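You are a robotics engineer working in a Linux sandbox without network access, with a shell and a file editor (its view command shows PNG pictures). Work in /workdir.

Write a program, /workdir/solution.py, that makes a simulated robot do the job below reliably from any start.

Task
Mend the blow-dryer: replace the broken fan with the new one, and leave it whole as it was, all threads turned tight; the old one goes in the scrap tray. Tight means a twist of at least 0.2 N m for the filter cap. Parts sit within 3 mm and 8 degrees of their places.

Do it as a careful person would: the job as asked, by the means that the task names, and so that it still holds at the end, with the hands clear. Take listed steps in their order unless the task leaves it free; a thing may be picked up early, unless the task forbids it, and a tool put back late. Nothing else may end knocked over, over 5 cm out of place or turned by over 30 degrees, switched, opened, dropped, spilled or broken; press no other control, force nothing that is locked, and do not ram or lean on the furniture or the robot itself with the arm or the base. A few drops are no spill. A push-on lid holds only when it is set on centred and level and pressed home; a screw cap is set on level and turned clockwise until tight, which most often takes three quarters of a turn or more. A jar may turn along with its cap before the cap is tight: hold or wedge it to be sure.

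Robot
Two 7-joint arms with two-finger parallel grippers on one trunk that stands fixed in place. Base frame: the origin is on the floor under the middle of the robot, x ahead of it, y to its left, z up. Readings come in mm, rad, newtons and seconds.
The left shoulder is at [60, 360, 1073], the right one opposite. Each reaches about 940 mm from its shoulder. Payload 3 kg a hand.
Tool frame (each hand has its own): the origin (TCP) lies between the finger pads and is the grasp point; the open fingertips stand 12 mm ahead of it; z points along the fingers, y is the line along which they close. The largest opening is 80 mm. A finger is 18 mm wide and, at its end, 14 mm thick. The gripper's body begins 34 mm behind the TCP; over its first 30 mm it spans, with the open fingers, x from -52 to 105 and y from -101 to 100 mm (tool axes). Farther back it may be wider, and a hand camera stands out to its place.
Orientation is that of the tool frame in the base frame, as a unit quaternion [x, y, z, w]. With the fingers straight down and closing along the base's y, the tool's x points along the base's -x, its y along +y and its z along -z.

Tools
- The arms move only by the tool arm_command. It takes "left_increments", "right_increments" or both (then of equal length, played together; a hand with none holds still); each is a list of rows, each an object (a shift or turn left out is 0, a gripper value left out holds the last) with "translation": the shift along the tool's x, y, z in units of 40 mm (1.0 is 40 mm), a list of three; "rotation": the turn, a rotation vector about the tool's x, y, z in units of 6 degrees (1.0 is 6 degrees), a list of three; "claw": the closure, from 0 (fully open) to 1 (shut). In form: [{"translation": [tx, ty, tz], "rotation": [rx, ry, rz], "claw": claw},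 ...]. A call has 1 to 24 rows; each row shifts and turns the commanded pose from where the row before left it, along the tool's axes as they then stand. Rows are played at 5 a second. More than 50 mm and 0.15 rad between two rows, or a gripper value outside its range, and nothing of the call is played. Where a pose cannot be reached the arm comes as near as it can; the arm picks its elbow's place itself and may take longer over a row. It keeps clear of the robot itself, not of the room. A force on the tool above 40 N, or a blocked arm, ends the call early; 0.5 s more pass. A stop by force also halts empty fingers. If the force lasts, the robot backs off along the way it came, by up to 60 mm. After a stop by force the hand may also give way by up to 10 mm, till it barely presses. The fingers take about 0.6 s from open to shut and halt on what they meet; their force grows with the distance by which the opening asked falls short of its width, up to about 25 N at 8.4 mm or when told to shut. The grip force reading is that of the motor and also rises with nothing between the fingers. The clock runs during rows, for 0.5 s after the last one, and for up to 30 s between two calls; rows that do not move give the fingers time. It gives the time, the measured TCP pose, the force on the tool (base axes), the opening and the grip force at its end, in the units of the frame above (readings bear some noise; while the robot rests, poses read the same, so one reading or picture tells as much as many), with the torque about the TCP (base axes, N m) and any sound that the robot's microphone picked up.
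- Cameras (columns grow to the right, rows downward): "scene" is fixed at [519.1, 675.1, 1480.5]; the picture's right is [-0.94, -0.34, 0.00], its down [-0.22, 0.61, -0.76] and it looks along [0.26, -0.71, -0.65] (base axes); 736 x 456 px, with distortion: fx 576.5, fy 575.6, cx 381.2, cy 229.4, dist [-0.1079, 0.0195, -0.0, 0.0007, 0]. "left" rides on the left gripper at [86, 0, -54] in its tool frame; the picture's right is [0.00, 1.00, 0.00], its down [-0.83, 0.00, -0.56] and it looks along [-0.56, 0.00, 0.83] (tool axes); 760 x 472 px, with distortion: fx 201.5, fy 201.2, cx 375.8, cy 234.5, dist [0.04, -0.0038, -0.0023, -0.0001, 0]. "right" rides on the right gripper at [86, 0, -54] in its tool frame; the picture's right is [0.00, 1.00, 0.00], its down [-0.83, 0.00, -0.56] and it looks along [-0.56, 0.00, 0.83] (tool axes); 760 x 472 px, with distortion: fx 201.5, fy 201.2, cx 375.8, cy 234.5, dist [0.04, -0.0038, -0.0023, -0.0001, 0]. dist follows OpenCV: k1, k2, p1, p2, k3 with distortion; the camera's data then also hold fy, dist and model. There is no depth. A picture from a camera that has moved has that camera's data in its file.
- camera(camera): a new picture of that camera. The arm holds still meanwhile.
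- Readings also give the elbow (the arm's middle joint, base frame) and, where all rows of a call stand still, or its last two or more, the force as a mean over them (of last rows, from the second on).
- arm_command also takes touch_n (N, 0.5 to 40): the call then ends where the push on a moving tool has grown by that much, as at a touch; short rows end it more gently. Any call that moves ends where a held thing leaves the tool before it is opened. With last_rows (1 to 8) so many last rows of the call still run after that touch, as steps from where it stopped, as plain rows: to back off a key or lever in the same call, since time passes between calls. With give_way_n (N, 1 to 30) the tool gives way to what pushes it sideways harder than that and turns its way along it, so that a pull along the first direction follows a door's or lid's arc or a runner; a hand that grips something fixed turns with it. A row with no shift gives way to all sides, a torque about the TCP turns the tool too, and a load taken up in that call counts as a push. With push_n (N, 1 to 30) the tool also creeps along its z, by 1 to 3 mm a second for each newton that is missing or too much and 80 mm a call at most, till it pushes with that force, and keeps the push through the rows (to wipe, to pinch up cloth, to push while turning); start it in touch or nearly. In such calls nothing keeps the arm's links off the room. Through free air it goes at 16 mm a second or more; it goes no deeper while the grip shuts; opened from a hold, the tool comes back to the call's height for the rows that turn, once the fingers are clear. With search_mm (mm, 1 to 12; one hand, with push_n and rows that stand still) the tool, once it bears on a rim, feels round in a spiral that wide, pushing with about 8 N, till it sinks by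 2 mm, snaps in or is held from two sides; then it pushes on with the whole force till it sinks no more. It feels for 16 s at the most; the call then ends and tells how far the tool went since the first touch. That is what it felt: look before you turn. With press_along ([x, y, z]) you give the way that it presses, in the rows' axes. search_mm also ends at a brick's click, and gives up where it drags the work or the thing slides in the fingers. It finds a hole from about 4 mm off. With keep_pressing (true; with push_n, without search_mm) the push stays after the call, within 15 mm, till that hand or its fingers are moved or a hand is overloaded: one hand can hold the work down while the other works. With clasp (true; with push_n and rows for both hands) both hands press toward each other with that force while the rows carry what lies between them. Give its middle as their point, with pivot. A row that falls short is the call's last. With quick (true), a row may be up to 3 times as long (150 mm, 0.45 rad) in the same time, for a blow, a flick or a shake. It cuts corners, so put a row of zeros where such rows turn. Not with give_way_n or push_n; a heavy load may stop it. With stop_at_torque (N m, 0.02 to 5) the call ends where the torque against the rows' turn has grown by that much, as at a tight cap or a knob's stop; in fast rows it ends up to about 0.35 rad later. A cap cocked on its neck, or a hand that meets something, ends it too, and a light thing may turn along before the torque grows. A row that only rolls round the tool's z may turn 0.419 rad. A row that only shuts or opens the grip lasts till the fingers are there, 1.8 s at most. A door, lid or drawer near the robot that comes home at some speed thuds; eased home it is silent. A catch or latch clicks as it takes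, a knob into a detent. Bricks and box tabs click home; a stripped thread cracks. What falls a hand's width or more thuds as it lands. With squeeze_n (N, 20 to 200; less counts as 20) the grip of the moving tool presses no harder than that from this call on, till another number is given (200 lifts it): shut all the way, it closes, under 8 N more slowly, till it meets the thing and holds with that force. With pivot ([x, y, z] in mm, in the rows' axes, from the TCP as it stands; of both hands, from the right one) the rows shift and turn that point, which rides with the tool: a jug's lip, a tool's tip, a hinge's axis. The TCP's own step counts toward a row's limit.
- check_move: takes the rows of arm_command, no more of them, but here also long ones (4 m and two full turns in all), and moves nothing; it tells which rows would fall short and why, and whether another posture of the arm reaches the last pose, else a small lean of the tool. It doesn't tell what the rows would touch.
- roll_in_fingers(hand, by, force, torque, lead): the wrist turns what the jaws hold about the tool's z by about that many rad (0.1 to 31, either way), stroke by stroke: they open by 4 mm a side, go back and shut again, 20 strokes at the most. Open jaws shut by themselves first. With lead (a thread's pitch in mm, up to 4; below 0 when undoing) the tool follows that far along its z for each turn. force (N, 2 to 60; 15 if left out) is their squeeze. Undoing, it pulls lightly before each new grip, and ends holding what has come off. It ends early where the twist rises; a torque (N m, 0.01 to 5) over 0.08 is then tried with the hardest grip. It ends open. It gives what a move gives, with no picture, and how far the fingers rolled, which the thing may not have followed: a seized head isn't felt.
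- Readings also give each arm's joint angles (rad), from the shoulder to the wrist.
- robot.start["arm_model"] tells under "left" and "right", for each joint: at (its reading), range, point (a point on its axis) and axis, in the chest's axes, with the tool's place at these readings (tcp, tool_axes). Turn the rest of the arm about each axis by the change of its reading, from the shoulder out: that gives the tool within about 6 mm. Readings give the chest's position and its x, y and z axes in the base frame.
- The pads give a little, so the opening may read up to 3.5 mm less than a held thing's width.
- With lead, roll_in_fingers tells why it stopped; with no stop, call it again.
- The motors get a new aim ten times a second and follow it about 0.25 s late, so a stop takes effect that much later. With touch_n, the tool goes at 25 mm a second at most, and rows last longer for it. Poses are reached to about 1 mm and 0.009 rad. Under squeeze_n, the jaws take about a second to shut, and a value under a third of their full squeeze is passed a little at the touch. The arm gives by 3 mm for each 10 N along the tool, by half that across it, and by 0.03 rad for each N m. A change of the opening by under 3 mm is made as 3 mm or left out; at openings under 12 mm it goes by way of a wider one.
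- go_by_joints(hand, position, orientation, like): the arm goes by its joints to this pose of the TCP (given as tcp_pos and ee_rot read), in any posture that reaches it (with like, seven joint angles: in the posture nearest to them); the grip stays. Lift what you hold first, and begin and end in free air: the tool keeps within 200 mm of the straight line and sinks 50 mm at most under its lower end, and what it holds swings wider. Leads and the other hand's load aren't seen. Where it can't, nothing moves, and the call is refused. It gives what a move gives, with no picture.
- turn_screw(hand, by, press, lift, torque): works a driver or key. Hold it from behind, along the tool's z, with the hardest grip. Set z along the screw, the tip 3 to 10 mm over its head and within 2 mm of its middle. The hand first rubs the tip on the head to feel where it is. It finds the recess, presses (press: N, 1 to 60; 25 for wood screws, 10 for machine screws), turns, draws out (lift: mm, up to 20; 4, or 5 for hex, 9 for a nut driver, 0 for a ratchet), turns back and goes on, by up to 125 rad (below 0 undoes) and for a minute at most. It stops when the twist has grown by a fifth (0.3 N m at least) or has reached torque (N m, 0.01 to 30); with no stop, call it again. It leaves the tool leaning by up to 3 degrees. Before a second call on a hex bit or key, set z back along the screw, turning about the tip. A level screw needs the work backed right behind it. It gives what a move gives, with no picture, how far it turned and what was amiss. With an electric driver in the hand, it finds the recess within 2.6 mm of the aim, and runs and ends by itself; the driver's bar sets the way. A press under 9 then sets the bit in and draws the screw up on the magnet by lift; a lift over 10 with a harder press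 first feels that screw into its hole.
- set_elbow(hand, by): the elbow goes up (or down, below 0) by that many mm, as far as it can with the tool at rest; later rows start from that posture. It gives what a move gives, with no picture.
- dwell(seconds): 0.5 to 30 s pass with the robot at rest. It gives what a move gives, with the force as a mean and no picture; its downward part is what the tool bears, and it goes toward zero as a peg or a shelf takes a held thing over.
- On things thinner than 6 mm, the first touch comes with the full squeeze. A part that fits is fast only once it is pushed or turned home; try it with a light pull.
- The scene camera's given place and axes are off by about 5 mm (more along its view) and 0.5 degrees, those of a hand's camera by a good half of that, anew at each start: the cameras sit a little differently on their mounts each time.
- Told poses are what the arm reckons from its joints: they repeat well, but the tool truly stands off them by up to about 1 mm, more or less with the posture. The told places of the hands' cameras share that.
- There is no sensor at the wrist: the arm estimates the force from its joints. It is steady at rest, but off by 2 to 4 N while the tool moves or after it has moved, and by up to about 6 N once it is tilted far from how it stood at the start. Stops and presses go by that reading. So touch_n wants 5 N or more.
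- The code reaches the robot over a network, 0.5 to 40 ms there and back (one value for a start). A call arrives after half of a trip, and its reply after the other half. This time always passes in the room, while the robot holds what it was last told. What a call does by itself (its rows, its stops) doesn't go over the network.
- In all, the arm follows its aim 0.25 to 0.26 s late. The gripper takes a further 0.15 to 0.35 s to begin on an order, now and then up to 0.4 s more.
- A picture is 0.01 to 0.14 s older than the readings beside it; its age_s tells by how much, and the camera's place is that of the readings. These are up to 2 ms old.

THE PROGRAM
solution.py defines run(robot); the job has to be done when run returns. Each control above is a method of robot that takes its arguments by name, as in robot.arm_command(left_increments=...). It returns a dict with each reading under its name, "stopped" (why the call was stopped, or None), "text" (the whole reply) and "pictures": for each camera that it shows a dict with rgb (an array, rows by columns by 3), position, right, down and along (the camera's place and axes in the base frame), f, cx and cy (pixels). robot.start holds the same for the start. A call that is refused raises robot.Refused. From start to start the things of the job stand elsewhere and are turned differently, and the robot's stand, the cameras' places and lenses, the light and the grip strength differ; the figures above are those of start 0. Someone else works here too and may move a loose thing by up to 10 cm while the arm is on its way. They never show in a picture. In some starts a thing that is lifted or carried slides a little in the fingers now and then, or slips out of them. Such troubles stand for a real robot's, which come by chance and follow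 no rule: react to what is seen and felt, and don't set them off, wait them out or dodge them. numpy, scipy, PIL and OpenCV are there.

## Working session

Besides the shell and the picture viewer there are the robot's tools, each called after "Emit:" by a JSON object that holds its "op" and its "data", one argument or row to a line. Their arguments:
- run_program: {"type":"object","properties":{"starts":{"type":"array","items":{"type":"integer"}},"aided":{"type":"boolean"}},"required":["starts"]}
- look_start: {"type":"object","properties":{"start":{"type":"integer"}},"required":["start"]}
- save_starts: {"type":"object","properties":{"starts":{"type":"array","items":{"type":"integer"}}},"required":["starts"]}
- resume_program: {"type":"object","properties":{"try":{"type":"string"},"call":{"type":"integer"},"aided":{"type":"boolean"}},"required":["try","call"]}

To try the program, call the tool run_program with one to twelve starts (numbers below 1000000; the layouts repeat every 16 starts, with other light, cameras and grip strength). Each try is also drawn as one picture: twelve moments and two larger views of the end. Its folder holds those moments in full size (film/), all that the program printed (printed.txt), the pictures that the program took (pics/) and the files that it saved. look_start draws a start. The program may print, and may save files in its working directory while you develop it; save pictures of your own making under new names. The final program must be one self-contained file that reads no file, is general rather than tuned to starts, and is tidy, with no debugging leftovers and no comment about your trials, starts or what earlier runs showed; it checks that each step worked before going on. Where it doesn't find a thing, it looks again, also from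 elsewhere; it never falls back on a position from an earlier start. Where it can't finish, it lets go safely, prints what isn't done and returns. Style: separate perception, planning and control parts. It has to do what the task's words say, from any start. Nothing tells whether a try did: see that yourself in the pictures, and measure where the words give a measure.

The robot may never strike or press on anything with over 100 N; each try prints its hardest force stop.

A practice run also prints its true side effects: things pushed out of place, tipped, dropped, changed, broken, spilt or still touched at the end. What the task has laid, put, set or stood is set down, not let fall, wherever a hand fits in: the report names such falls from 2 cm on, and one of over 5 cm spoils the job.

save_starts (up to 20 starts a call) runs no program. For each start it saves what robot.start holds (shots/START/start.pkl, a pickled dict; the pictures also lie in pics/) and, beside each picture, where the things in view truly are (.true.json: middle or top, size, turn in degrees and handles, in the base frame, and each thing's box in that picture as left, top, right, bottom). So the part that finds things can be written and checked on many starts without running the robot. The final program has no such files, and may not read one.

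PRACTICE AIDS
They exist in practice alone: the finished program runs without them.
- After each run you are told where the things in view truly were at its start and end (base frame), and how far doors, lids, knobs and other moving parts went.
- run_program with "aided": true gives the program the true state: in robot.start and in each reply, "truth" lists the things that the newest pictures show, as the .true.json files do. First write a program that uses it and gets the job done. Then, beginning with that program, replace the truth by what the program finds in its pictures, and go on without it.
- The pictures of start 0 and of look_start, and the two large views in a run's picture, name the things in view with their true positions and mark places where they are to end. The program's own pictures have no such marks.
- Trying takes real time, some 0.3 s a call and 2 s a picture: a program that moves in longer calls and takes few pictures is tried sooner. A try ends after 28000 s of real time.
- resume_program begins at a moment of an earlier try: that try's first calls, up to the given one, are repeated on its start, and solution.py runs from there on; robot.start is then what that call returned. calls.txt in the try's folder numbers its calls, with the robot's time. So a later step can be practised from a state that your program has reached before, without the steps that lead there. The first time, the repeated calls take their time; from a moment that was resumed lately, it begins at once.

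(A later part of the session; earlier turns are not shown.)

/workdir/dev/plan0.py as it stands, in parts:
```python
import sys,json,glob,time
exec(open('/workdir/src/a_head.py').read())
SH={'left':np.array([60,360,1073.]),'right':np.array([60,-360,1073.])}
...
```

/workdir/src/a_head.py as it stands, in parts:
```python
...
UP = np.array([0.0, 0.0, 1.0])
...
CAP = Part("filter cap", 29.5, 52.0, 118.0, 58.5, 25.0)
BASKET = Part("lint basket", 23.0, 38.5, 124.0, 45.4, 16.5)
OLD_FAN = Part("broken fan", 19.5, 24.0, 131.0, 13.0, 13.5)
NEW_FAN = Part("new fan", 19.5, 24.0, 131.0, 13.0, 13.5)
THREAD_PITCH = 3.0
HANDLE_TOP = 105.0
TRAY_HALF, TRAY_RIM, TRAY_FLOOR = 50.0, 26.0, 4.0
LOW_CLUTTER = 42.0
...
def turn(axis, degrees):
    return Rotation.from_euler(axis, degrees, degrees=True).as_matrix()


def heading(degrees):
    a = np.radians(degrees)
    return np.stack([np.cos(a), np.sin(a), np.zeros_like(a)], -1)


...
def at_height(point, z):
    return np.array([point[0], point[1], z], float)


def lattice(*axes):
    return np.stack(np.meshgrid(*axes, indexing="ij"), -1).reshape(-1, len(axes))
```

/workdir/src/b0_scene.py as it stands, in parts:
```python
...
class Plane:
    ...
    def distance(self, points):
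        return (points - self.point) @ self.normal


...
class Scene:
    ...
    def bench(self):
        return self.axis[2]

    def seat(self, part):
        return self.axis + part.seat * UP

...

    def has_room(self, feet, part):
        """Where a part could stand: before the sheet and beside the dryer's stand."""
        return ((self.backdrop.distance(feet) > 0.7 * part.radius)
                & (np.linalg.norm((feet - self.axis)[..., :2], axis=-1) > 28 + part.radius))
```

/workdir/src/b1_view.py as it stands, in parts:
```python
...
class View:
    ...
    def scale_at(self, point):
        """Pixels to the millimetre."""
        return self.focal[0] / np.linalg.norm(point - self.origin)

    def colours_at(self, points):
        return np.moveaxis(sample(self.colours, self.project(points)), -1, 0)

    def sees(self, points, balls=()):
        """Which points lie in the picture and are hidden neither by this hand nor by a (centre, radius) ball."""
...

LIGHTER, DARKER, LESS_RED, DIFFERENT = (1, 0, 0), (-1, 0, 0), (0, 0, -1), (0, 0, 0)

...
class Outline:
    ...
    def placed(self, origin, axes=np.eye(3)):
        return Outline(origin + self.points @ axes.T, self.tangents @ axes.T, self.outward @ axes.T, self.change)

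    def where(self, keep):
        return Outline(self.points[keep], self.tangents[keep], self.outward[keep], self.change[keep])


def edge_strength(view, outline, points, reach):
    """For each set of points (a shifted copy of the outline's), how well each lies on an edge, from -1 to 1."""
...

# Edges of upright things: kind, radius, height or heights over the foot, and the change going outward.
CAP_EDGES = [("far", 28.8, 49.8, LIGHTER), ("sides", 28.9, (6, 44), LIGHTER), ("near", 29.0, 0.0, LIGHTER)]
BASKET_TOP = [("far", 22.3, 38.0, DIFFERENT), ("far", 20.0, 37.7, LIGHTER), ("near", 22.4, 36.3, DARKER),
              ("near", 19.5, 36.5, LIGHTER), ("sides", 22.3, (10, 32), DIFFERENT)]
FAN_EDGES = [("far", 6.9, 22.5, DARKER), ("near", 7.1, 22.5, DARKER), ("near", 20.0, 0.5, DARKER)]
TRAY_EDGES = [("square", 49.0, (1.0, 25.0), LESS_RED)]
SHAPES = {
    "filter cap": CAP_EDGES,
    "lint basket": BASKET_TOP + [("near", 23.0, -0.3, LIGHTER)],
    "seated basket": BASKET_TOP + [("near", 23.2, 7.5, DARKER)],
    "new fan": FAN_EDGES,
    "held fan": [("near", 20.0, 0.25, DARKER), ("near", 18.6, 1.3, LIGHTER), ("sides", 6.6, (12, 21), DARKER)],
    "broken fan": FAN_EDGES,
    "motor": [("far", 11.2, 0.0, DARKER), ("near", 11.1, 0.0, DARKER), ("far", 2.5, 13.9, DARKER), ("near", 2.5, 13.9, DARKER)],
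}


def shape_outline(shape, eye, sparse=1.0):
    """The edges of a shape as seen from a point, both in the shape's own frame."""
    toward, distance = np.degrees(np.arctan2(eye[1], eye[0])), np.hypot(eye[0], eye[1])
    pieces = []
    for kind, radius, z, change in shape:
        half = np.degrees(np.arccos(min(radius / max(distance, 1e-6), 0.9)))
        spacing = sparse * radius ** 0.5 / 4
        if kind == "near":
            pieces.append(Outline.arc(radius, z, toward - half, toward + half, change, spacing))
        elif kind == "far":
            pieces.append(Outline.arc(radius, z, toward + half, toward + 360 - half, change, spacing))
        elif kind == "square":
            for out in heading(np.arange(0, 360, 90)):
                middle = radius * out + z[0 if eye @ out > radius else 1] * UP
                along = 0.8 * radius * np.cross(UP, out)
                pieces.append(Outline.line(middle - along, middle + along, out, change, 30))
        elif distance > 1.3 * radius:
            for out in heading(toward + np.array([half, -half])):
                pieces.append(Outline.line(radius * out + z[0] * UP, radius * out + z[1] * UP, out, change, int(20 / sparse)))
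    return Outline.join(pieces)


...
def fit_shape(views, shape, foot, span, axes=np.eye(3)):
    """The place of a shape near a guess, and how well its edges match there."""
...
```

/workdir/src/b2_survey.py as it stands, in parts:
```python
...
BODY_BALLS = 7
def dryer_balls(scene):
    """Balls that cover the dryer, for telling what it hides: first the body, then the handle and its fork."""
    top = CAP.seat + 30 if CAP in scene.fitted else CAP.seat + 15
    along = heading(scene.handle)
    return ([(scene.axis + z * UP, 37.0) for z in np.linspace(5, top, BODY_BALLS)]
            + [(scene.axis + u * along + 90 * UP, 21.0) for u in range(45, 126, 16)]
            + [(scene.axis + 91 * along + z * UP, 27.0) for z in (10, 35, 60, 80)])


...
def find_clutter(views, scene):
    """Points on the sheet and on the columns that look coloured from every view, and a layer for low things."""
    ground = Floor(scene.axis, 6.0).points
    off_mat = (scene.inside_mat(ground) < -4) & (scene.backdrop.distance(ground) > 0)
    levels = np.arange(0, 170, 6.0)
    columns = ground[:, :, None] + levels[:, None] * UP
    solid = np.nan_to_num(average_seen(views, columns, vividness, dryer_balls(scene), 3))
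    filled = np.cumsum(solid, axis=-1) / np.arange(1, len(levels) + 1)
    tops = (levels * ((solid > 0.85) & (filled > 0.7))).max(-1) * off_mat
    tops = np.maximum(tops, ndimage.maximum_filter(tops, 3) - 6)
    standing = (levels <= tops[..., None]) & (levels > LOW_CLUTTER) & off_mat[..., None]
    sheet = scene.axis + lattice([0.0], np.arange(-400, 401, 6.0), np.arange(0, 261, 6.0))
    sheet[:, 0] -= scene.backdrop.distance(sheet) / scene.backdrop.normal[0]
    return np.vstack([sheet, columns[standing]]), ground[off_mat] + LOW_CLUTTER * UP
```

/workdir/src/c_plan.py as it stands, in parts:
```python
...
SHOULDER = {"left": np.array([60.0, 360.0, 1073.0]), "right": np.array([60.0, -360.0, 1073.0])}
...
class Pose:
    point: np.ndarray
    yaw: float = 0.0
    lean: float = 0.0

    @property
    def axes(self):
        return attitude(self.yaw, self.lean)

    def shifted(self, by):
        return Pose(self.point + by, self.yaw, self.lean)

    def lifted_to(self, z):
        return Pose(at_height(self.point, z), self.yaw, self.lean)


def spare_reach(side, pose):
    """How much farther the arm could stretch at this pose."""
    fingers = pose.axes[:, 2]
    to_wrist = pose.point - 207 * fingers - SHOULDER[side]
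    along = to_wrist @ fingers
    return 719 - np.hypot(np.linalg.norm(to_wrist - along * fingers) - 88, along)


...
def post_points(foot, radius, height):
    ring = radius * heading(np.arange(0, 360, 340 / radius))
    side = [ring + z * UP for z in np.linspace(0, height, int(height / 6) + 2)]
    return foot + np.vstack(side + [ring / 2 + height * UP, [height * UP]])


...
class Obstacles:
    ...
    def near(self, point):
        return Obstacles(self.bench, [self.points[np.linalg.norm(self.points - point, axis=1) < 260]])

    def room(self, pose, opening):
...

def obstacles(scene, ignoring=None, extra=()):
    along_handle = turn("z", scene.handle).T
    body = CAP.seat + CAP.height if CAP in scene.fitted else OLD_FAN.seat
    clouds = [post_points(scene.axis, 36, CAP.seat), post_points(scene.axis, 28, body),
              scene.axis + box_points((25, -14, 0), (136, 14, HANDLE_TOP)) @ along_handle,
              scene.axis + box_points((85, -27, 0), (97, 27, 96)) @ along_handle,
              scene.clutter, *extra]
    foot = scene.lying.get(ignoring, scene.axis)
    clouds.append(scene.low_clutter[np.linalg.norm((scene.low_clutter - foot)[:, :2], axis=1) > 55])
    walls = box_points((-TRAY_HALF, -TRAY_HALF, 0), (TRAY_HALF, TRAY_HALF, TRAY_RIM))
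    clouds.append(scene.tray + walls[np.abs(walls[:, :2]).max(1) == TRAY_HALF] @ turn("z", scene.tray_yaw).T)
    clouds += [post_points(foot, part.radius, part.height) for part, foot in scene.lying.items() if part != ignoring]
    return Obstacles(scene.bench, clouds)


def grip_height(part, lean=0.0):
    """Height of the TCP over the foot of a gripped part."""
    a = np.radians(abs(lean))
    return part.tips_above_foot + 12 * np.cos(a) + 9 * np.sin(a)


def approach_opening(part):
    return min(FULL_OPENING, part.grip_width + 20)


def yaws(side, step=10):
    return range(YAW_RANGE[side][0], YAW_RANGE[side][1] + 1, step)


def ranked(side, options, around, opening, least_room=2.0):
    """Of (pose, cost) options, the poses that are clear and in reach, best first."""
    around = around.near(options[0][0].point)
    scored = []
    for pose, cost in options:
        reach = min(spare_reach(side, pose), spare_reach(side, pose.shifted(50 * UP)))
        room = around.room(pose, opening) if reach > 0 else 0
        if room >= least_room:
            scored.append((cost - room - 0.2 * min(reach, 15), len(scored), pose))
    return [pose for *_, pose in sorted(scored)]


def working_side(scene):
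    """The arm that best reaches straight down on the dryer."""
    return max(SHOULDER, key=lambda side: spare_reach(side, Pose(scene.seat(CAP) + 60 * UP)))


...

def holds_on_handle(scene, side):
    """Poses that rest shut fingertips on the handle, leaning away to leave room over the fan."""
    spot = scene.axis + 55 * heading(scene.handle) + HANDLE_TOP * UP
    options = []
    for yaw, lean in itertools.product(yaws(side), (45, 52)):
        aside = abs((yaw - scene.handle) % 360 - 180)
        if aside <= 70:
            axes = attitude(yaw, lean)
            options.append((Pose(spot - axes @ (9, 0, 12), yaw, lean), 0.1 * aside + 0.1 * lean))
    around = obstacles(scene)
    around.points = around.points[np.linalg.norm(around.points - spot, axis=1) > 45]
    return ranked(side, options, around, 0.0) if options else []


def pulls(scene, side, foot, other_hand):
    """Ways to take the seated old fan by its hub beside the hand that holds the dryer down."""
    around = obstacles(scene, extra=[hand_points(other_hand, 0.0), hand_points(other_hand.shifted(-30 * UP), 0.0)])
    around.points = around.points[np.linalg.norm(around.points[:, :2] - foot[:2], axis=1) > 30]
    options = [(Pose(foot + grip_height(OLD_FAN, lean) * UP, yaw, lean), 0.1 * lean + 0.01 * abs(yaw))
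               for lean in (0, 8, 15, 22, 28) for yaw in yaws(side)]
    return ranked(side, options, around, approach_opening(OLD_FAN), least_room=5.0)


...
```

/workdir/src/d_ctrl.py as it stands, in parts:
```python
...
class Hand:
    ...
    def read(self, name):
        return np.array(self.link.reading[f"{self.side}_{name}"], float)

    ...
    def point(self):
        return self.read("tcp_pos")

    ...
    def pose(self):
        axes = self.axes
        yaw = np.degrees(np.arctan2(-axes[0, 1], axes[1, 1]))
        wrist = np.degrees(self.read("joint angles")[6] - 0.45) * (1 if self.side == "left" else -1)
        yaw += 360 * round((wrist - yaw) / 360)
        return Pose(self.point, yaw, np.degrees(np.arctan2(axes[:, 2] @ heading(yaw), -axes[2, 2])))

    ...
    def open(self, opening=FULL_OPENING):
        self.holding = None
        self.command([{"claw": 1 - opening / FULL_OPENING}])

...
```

View /workdir/dev/v.png

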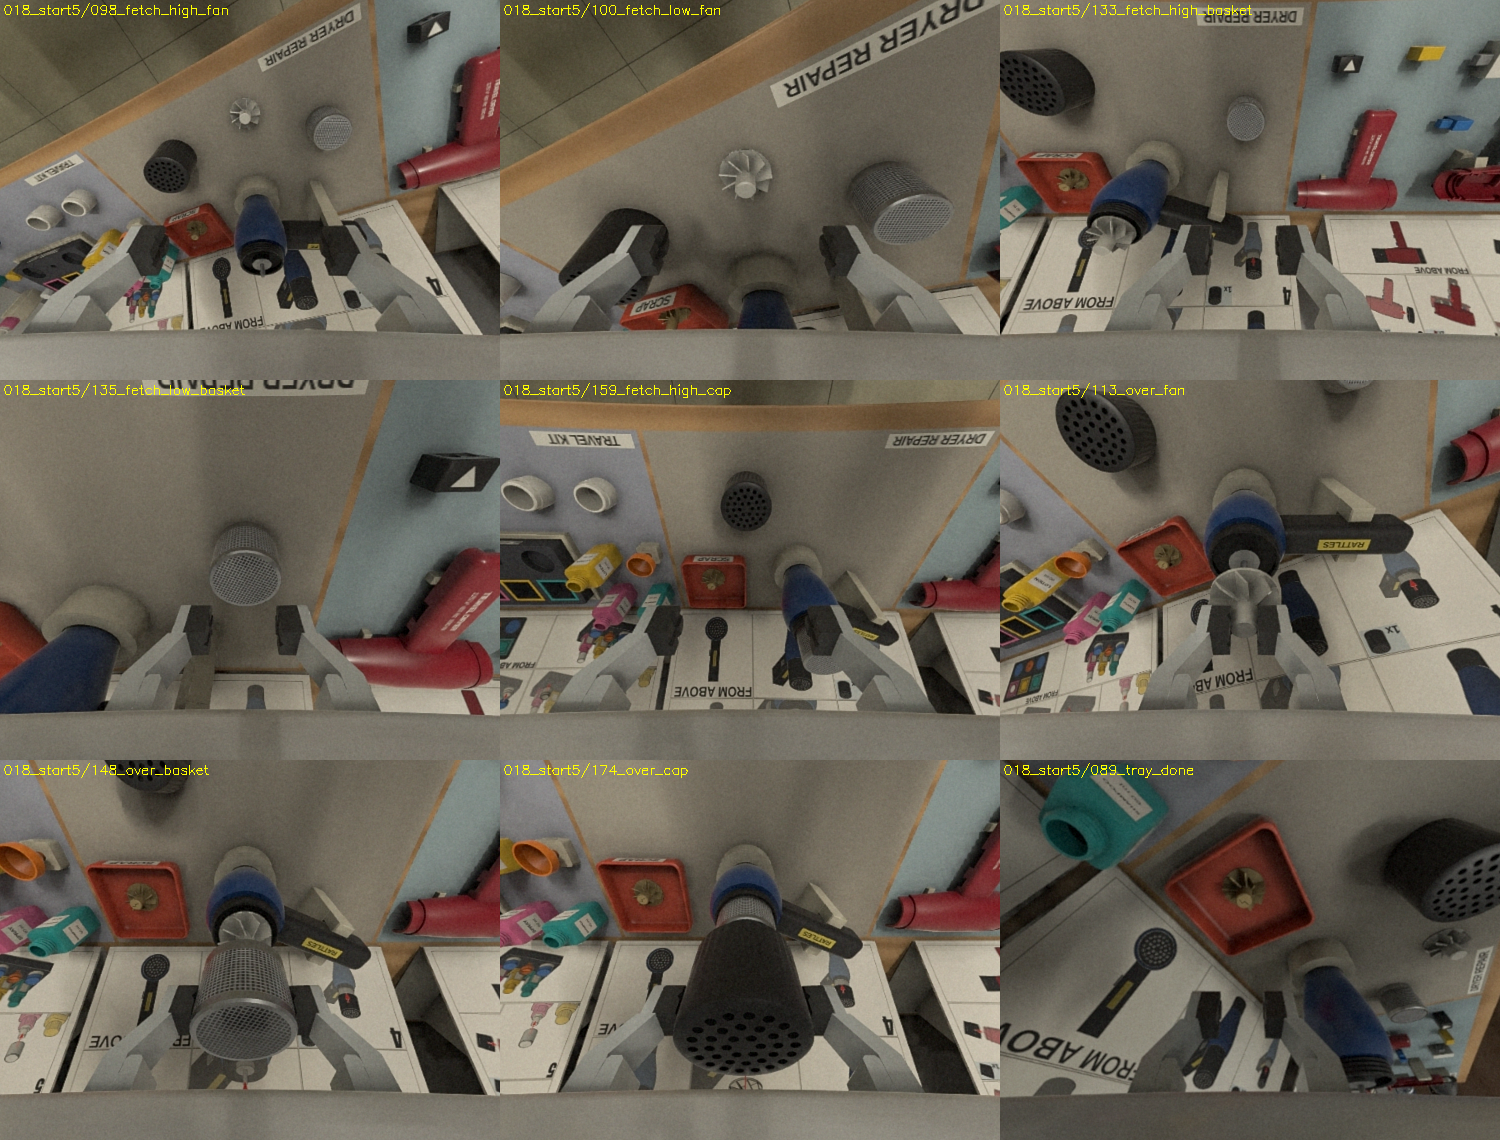

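```bash
cd /workdir; cp -r src src_ctx3; python - <<'E'
import re
def sub(f,a,b):
    s=open(f).read(); assert s.count(a)==1,(f,a,s.count(a)); open(f,'w').write(s.replace(a,b))
# shapes move to b3
s=open('src/b1_view.py').read()
i=s.index('SHAPES = {'); j=s.index('def shape_outline')
k=s.index('# Edges of upright things')
s=s[:k]+'''# Edges of upright things: kind, radius, height or heights over the foot, and the change going outward.
CAP_EDGES = [("far", 28.8, 49.8, LIGHTER), ("sides", 28.9, (6, 44), LIGHTER), ("near", 29.0, 0.0, LIGHTER)]
BASKET_ON_MAT = [("far", 22.3, 38.0, LESS_BLUE), ("near", 22.0, 37.5, LESS_BLUE)]
BASKET_TOP = [("far", 22.3, 38.0, DIFFERENT), ("far", 20.0, 37.7, LIGHTER), ("near", 22.4, 36.3, DARKER),
              ("near", 19.5, 36.5, LIGHTER), ("sides", 22.3, (10, 32), DIFFERENT)]
BASKET_SEATED = BASKET_TOP + [("near", 23.2, 7.5, DARKER)]
BASKET_HELD = BASKET_TOP + [("near", 23.0, -0.3, LIGHTER)]
FAN_EDGES = [("far", 6.9, 22.5, DARKER), ("near", 7.1, 22.5, DARKER), ("near", 20.0, 0.5, DARKER)]
FAN_HELD = [("near", 20.0, 0.25, DARKER), ("near", 18.6, 1.3, LIGHTER), ("sides", 6.6, (12, 21), DARKER)]
MOTOR_EDGES = [("far", 11.2, 0.0, DARKER), ("near", 11.1, 0.0, DARKER),
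               ("far", 2.5, 13.9, DARKER), ("near", 2.5, 13.9, DARKER)]
TRAY_EDGES = [("square", 49.0, (1.0, 25.0), LESS_RED)]


'''+s[j:]
s=s.replace("LIGHTER, DARKER, LESS_RED, DIFFERENT = (1, 0, 0), (-1, 0, 0), (0, 0, -1), (0, 0, 0)","LIGHTER, DARKER, LESS_BLUE, LESS_RED, DIFFERENT = (1, 0, 0), (-1, 0, 0), (-0.5, -2, 0), (0, 0, -1), (0, 0, 0)")
open('src/b1_view.py','w').write(s)
sub('src/a_head.py','HANDLE_TOP = 105.0','HANDLE_TOP, MOTOR_TOP, SHAFT_TIP = 105.0, 130.0, 146.0')
sub('src/b0_scene.py','''    def seat(self, part):''','''    @property
    def dryer_height(self):
        return max([SHAFT_TIP] + [part.seat + part.height for part in self.fitted])

    def seat(self, part):''')
sub('src/b0_scene.py','''    def has_room(''','''    def in_tray(self, foot):
        return np.abs((foot - self.tray) @ turn("z", self.tray_yaw))[:2].max() < TRAY_HALF - 10

    def has_room(''')
sub('src/b2_survey.py','''    """Points on the sheet and on the columns that look coloured from every view, and a layer for low things."""''','''    """Points on the columns beside the mat that look coloured from every view, and a layer for low things."""''')
sub('src/b2_survey.py','''    sheet = scene.axis + lattice([0.0], np.arange(-400, 401, 6.0), np.arange(0, 261, 6.0))
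    sheet[:, 0] -= scene.backdrop.distance(sheet) / scene.backdrop.normal[0]
    return np.vstack([sheet, columns[standing]]), ground[off_mat] + LOW_CLUTTER * UP''','''    return columns[standing], ground[off_mat] + LOW_CLUTTER * UP''')
sub('src/b2_survey.py','''    top = CAP.seat + 30 if CAP in scene.fitted else CAP.seat + 15
    along = heading(scene.handle)
    return ([(scene.axis + z * UP, 37.0) for z in np.linspace(5, top, BODY_BALLS)]''','''    along = heading(scene.handle)
    return ([(scene.axis + z * UP, 37.0) for z in np.linspace(5, scene.dryer_height - 22, BODY_BALLS)]''')
E
cat > src/b3_parts.py <<'E'


@dataclass(frozen=True)
class Looks:
    """A part's edges on the bench, on the dryer and in the hand, the least match, and the colours of its top."""
    standing: list
    seated: list
    held: list
    least_match: float
    top_radius: float
    light: tuple
    blue: tuple


LOOKS = {
    CAP: Looks(CAP_EDGES, CAP_EDGES, CAP_EDGES, 0.22, 20.0, (0.0, 0.6), (-0.25, 0.25)),
    BASKET: Looks(BASKET_ON_MAT, BASKET_SEATED, BASKET_HELD, 0.19, 10.0, (0.5, 1.6), (-0.02, 0.25)),
    OLD_FAN: Looks(FAN_EDGES, FAN_EDGES, FAN_HELD, 0.15, 3.5, (0.3, 1.7), (-0.8, -0.28)),
    NEW_FAN: Looks(FAN_EDGES, FAN_EDGES, FAN_HELD, 0.21, 3.5, (0.9, 3.5), (-0.13, 0.13)),
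}


def has_colour(views, part, feet, balls=()):
    """Where the top of the part would have its own colour in at least half of the views that see it."""
    looks, tops = LOOKS[part], feet + part.height * UP
    ring = tops[..., None, :] + looks.top_radius * heading(np.arange(0, 360, 40))
    votes = 0
    for view in views:
        light, blue, _ = np.median(view.colours_at(ring), axis=-1)
        fits = (looks.light[0] < light) & (light < looks.light[1]) & (looks.blue[0] < blue) & (blue < looks.blue[1])
        votes = votes + view.sees(tops, balls) * np.where(fits, 1.01, -1.0)
    return votes > 0


def edge_map(views, shape, feet, balls):
    """How well an upright shape's edges match at each of some places that lie close together."""
    middle, total, count = feet.mean(0), np.zeros(len(feet)), np.zeros(len(feet))
    for view in views:
        outline = shape_outline(shape, view.origin - middle, 2.0).placed(middle)
        seen = view.sees(feet + 10 * UP, balls) & view.sees(feet + 25 * UP, balls)
        if seen.any():
            reach = max(1.0, 1.2 * view.scale_at(middle))
            total[seen] += edge_strength(view, outline, outline.points + (feet[seen] - middle)[:, None], reach).mean(1)
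            count += seen
    return total / (count + 0.25)


def find_standing(views, scene, part, around, radius):
    """The foot of the part where it stands upright on the bench within a radius, or None."""
    shape, balls = LOOKS[part].standing, dryer_balls(scene)
    tile = lattice(np.arange(-24, 25, 2.0), np.arange(-24, 25, 2.0), [0.0])
    steps = np.arange(-((radius + 25) // 50), (radius + 25) // 50 + 1) * 50
    peaks = []
    for offset in lattice(steps, steps, [0.0]):
        feet = at_height(around, scene.bench) + offset + tile
        feet = feet[(np.linalg.norm((feet - around)[:, :2], axis=1) < radius) & scene.has_room(feet, part)]
        feet = feet[has_colour(views, part, feet, balls)] if len(feet) else feet
        if len(feet):
            scores = edge_map(views, shape, feet, balls)
            peaks.append((scores.max(), feet[np.argmax(scores)]))
    fits = []
    for _, foot in sorted(peaks, key=lambda peak: -peak[0])[:4]:
        seeing = [view for view in views if view.sees(foot + 15 * UP, balls)]
        if len(seeing) >= min(2, len(views)):
            fits.append(fit_shape(seeing, shape, foot, (2.5, 2.5, 0)))
    foot, match = max(fits, key=lambda fit: fit[1], default=(None, 0.0))
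    return foot if match > LOOKS[part].least_match else None


def find_seated(views, scene, part):
    """The foot of the part where it sits on the dryer, home or a little above, or None."""
    foot, match = fit_shape(views, LOOKS[part].seated, scene.seat(part) + 4 * UP, (7, 7, 9))
    return foot if match > LOOKS[part].least_match and has_colour(views, part, foot) else None


def find_motor(views, scene):
    """The middle of the bare motor's top, or None."""
    top, match = fit_shape(views, MOTOR_EDGES, scene.axis + MOTOR_TOP * UP, (6, 6, 4))
    return top if match > 0.33 else None


def find_held(view, part, foot):
    """The foot of an upright held part, in the tool frame, given about where it is; or None."""
    foot, match = fit_shape([view], LOOKS[part].held, view.tcp + view.tool @ foot, (4, 4, 0))
    return (foot - view.tcp) @ view.tool if match > LOOKS[part].least_match else None
E
python - <<'E'
def sub(f,a,b):
    s=open(f).read(); assert s.count(a)==1,(f,a,s.count(a)); open(f,'w').write(s.replace(a,b))
f='/workdir/src/c_plan.py'
sub(f,'''def obstacles(scene, ignoring=None, extra=()):
    along_handle = turn("z", scene.handle).T
    body = CAP.seat + CAP.height if CAP in scene.fitted else OLD_FAN.seat
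    clouds = [post_points(scene.axis, 36, CAP.seat), post_points(scene.axis, 28, body),
''','''def obstacles(scene, ignoring=None, extra=(), trim=0.0):
    """All that stands on the bench. The clutter's columns are an outer bound, which trim lowers."""
    along_handle = turn("z", scene.handle).T
    sheet = scene.axis + lattice([0.0], np.arange(-400, 401, 6.0), np.arange(0, 261, 6.0))
    sheet[:, 0] -= scene.backdrop.distance(sheet) / scene.backdrop.normal[0]
    clouds = [post_points(scene.axis, 36, CAP.seat), post_points(scene.axis, 28, scene.dryer_height),
''')
sub(f,'''              scene.clutter, *extra]''','''              sheet, scene.clutter - trim * UP, *extra]''')
s=open(f).read()
i=s.index('def working_side'); j=s.index('def holds_on_handle')
s=s[:i]+'''def sides_by_reach(point):
    """The arms, first the one that best reaches straight down on a point."""
    return sorted(SHOULDER, key=lambda side: -spare_reach(side, Pose(point)))


def grasps(scene, sides, part):
    """Lists of ways for an arm to take an upright part off the bench, from the roomiest to the tightest."""
    foot, leaning = scene.lying[part], sorted(range(-25, 41, 5), key=abs)
    for leans, trim, least_room in (((0,), 0, 6), (leaning, 0, 2), (leaning, 15, 2), (leaning, 30, 2), (leaning, 30, -2)):
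        for side in sides:
            options = [(Pose(foot + grip_height(part, lean) * UP, yaw, lean), 0.2 * abs(lean) + 0.01 * abs(yaw))
                       for lean in leans for yaw in yaws(side, 5)]
            yield side, ranked(side, options, obstacles(scene, part, trim=trim), approach_opening(part), least_room)


def fittings(scene, side, part, lean):
    """Poses that hold a part, gripped at a lean, upright on its seat. The cap must be held along its axis."""
    if part == CAP and lean:
        return []
    poses = [Pose(scene.seat(part) + grip_height(part, lean) * UP, yaw, lean) for yaw in sorted(yaws(side), key=abs)]
    return [pose for pose in poses if spare_reach(side, pose.shifted(30 * UP)) > -2]


def parking_places(scene, side, part, lean):
    """Poses that stand a held part on a bare spot of the mat, well off everything else."""
    around = obstacles(scene, ignoring=part)
    things = around.points[::3, :2]
    options = []
    for spot in scene.bare_spots:
        gap = np.linalg.norm(things - spot[:2], axis=1).min() - part.radius
        if gap > 20:
            cost = 0.02 * np.linalg.norm(spot - scene.axis) - 0.3 * min(gap, 65)
            options += [(Pose(spot + grip_height(part, lean) * UP, yaw, lean), cost + 0.02 * abs(yaw))
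                        for yaw in (0, 40, -40)]
    options = sorted(options, key=lambda option: option[1])[:240]
    return ranked(side, options, around, approach_opening(part), least_room=6.0)


'''+s[j:]
s=s.replace('''    around = around.near(options[0][0].point)
    scored = []''','''    if not options:
        return []
    around, scored = around.near(options[0][0].point), []''')
s=s.replace('''        room = around.room(pose, opening) if reach > 0 else 0
        if room >= least_room:''','''        room = around.room(pose, opening) if reach > 0 else -np.inf
        if room >= least_room:''')
s=s.replace("    return ranked(side, options, around, 0.0) if options else []","    return ranked(side, options, around, 0.0)")
s=s.replace('''Ways to take the seated old fan by''','''Ways to take a seated fan by''')
open(f,'w').write(s)
E
grep -n "near(" src/c_plan.py
```

```text
82:    def near(self, point):
132:    around, scored = around.near(options[0][0].point), []
```

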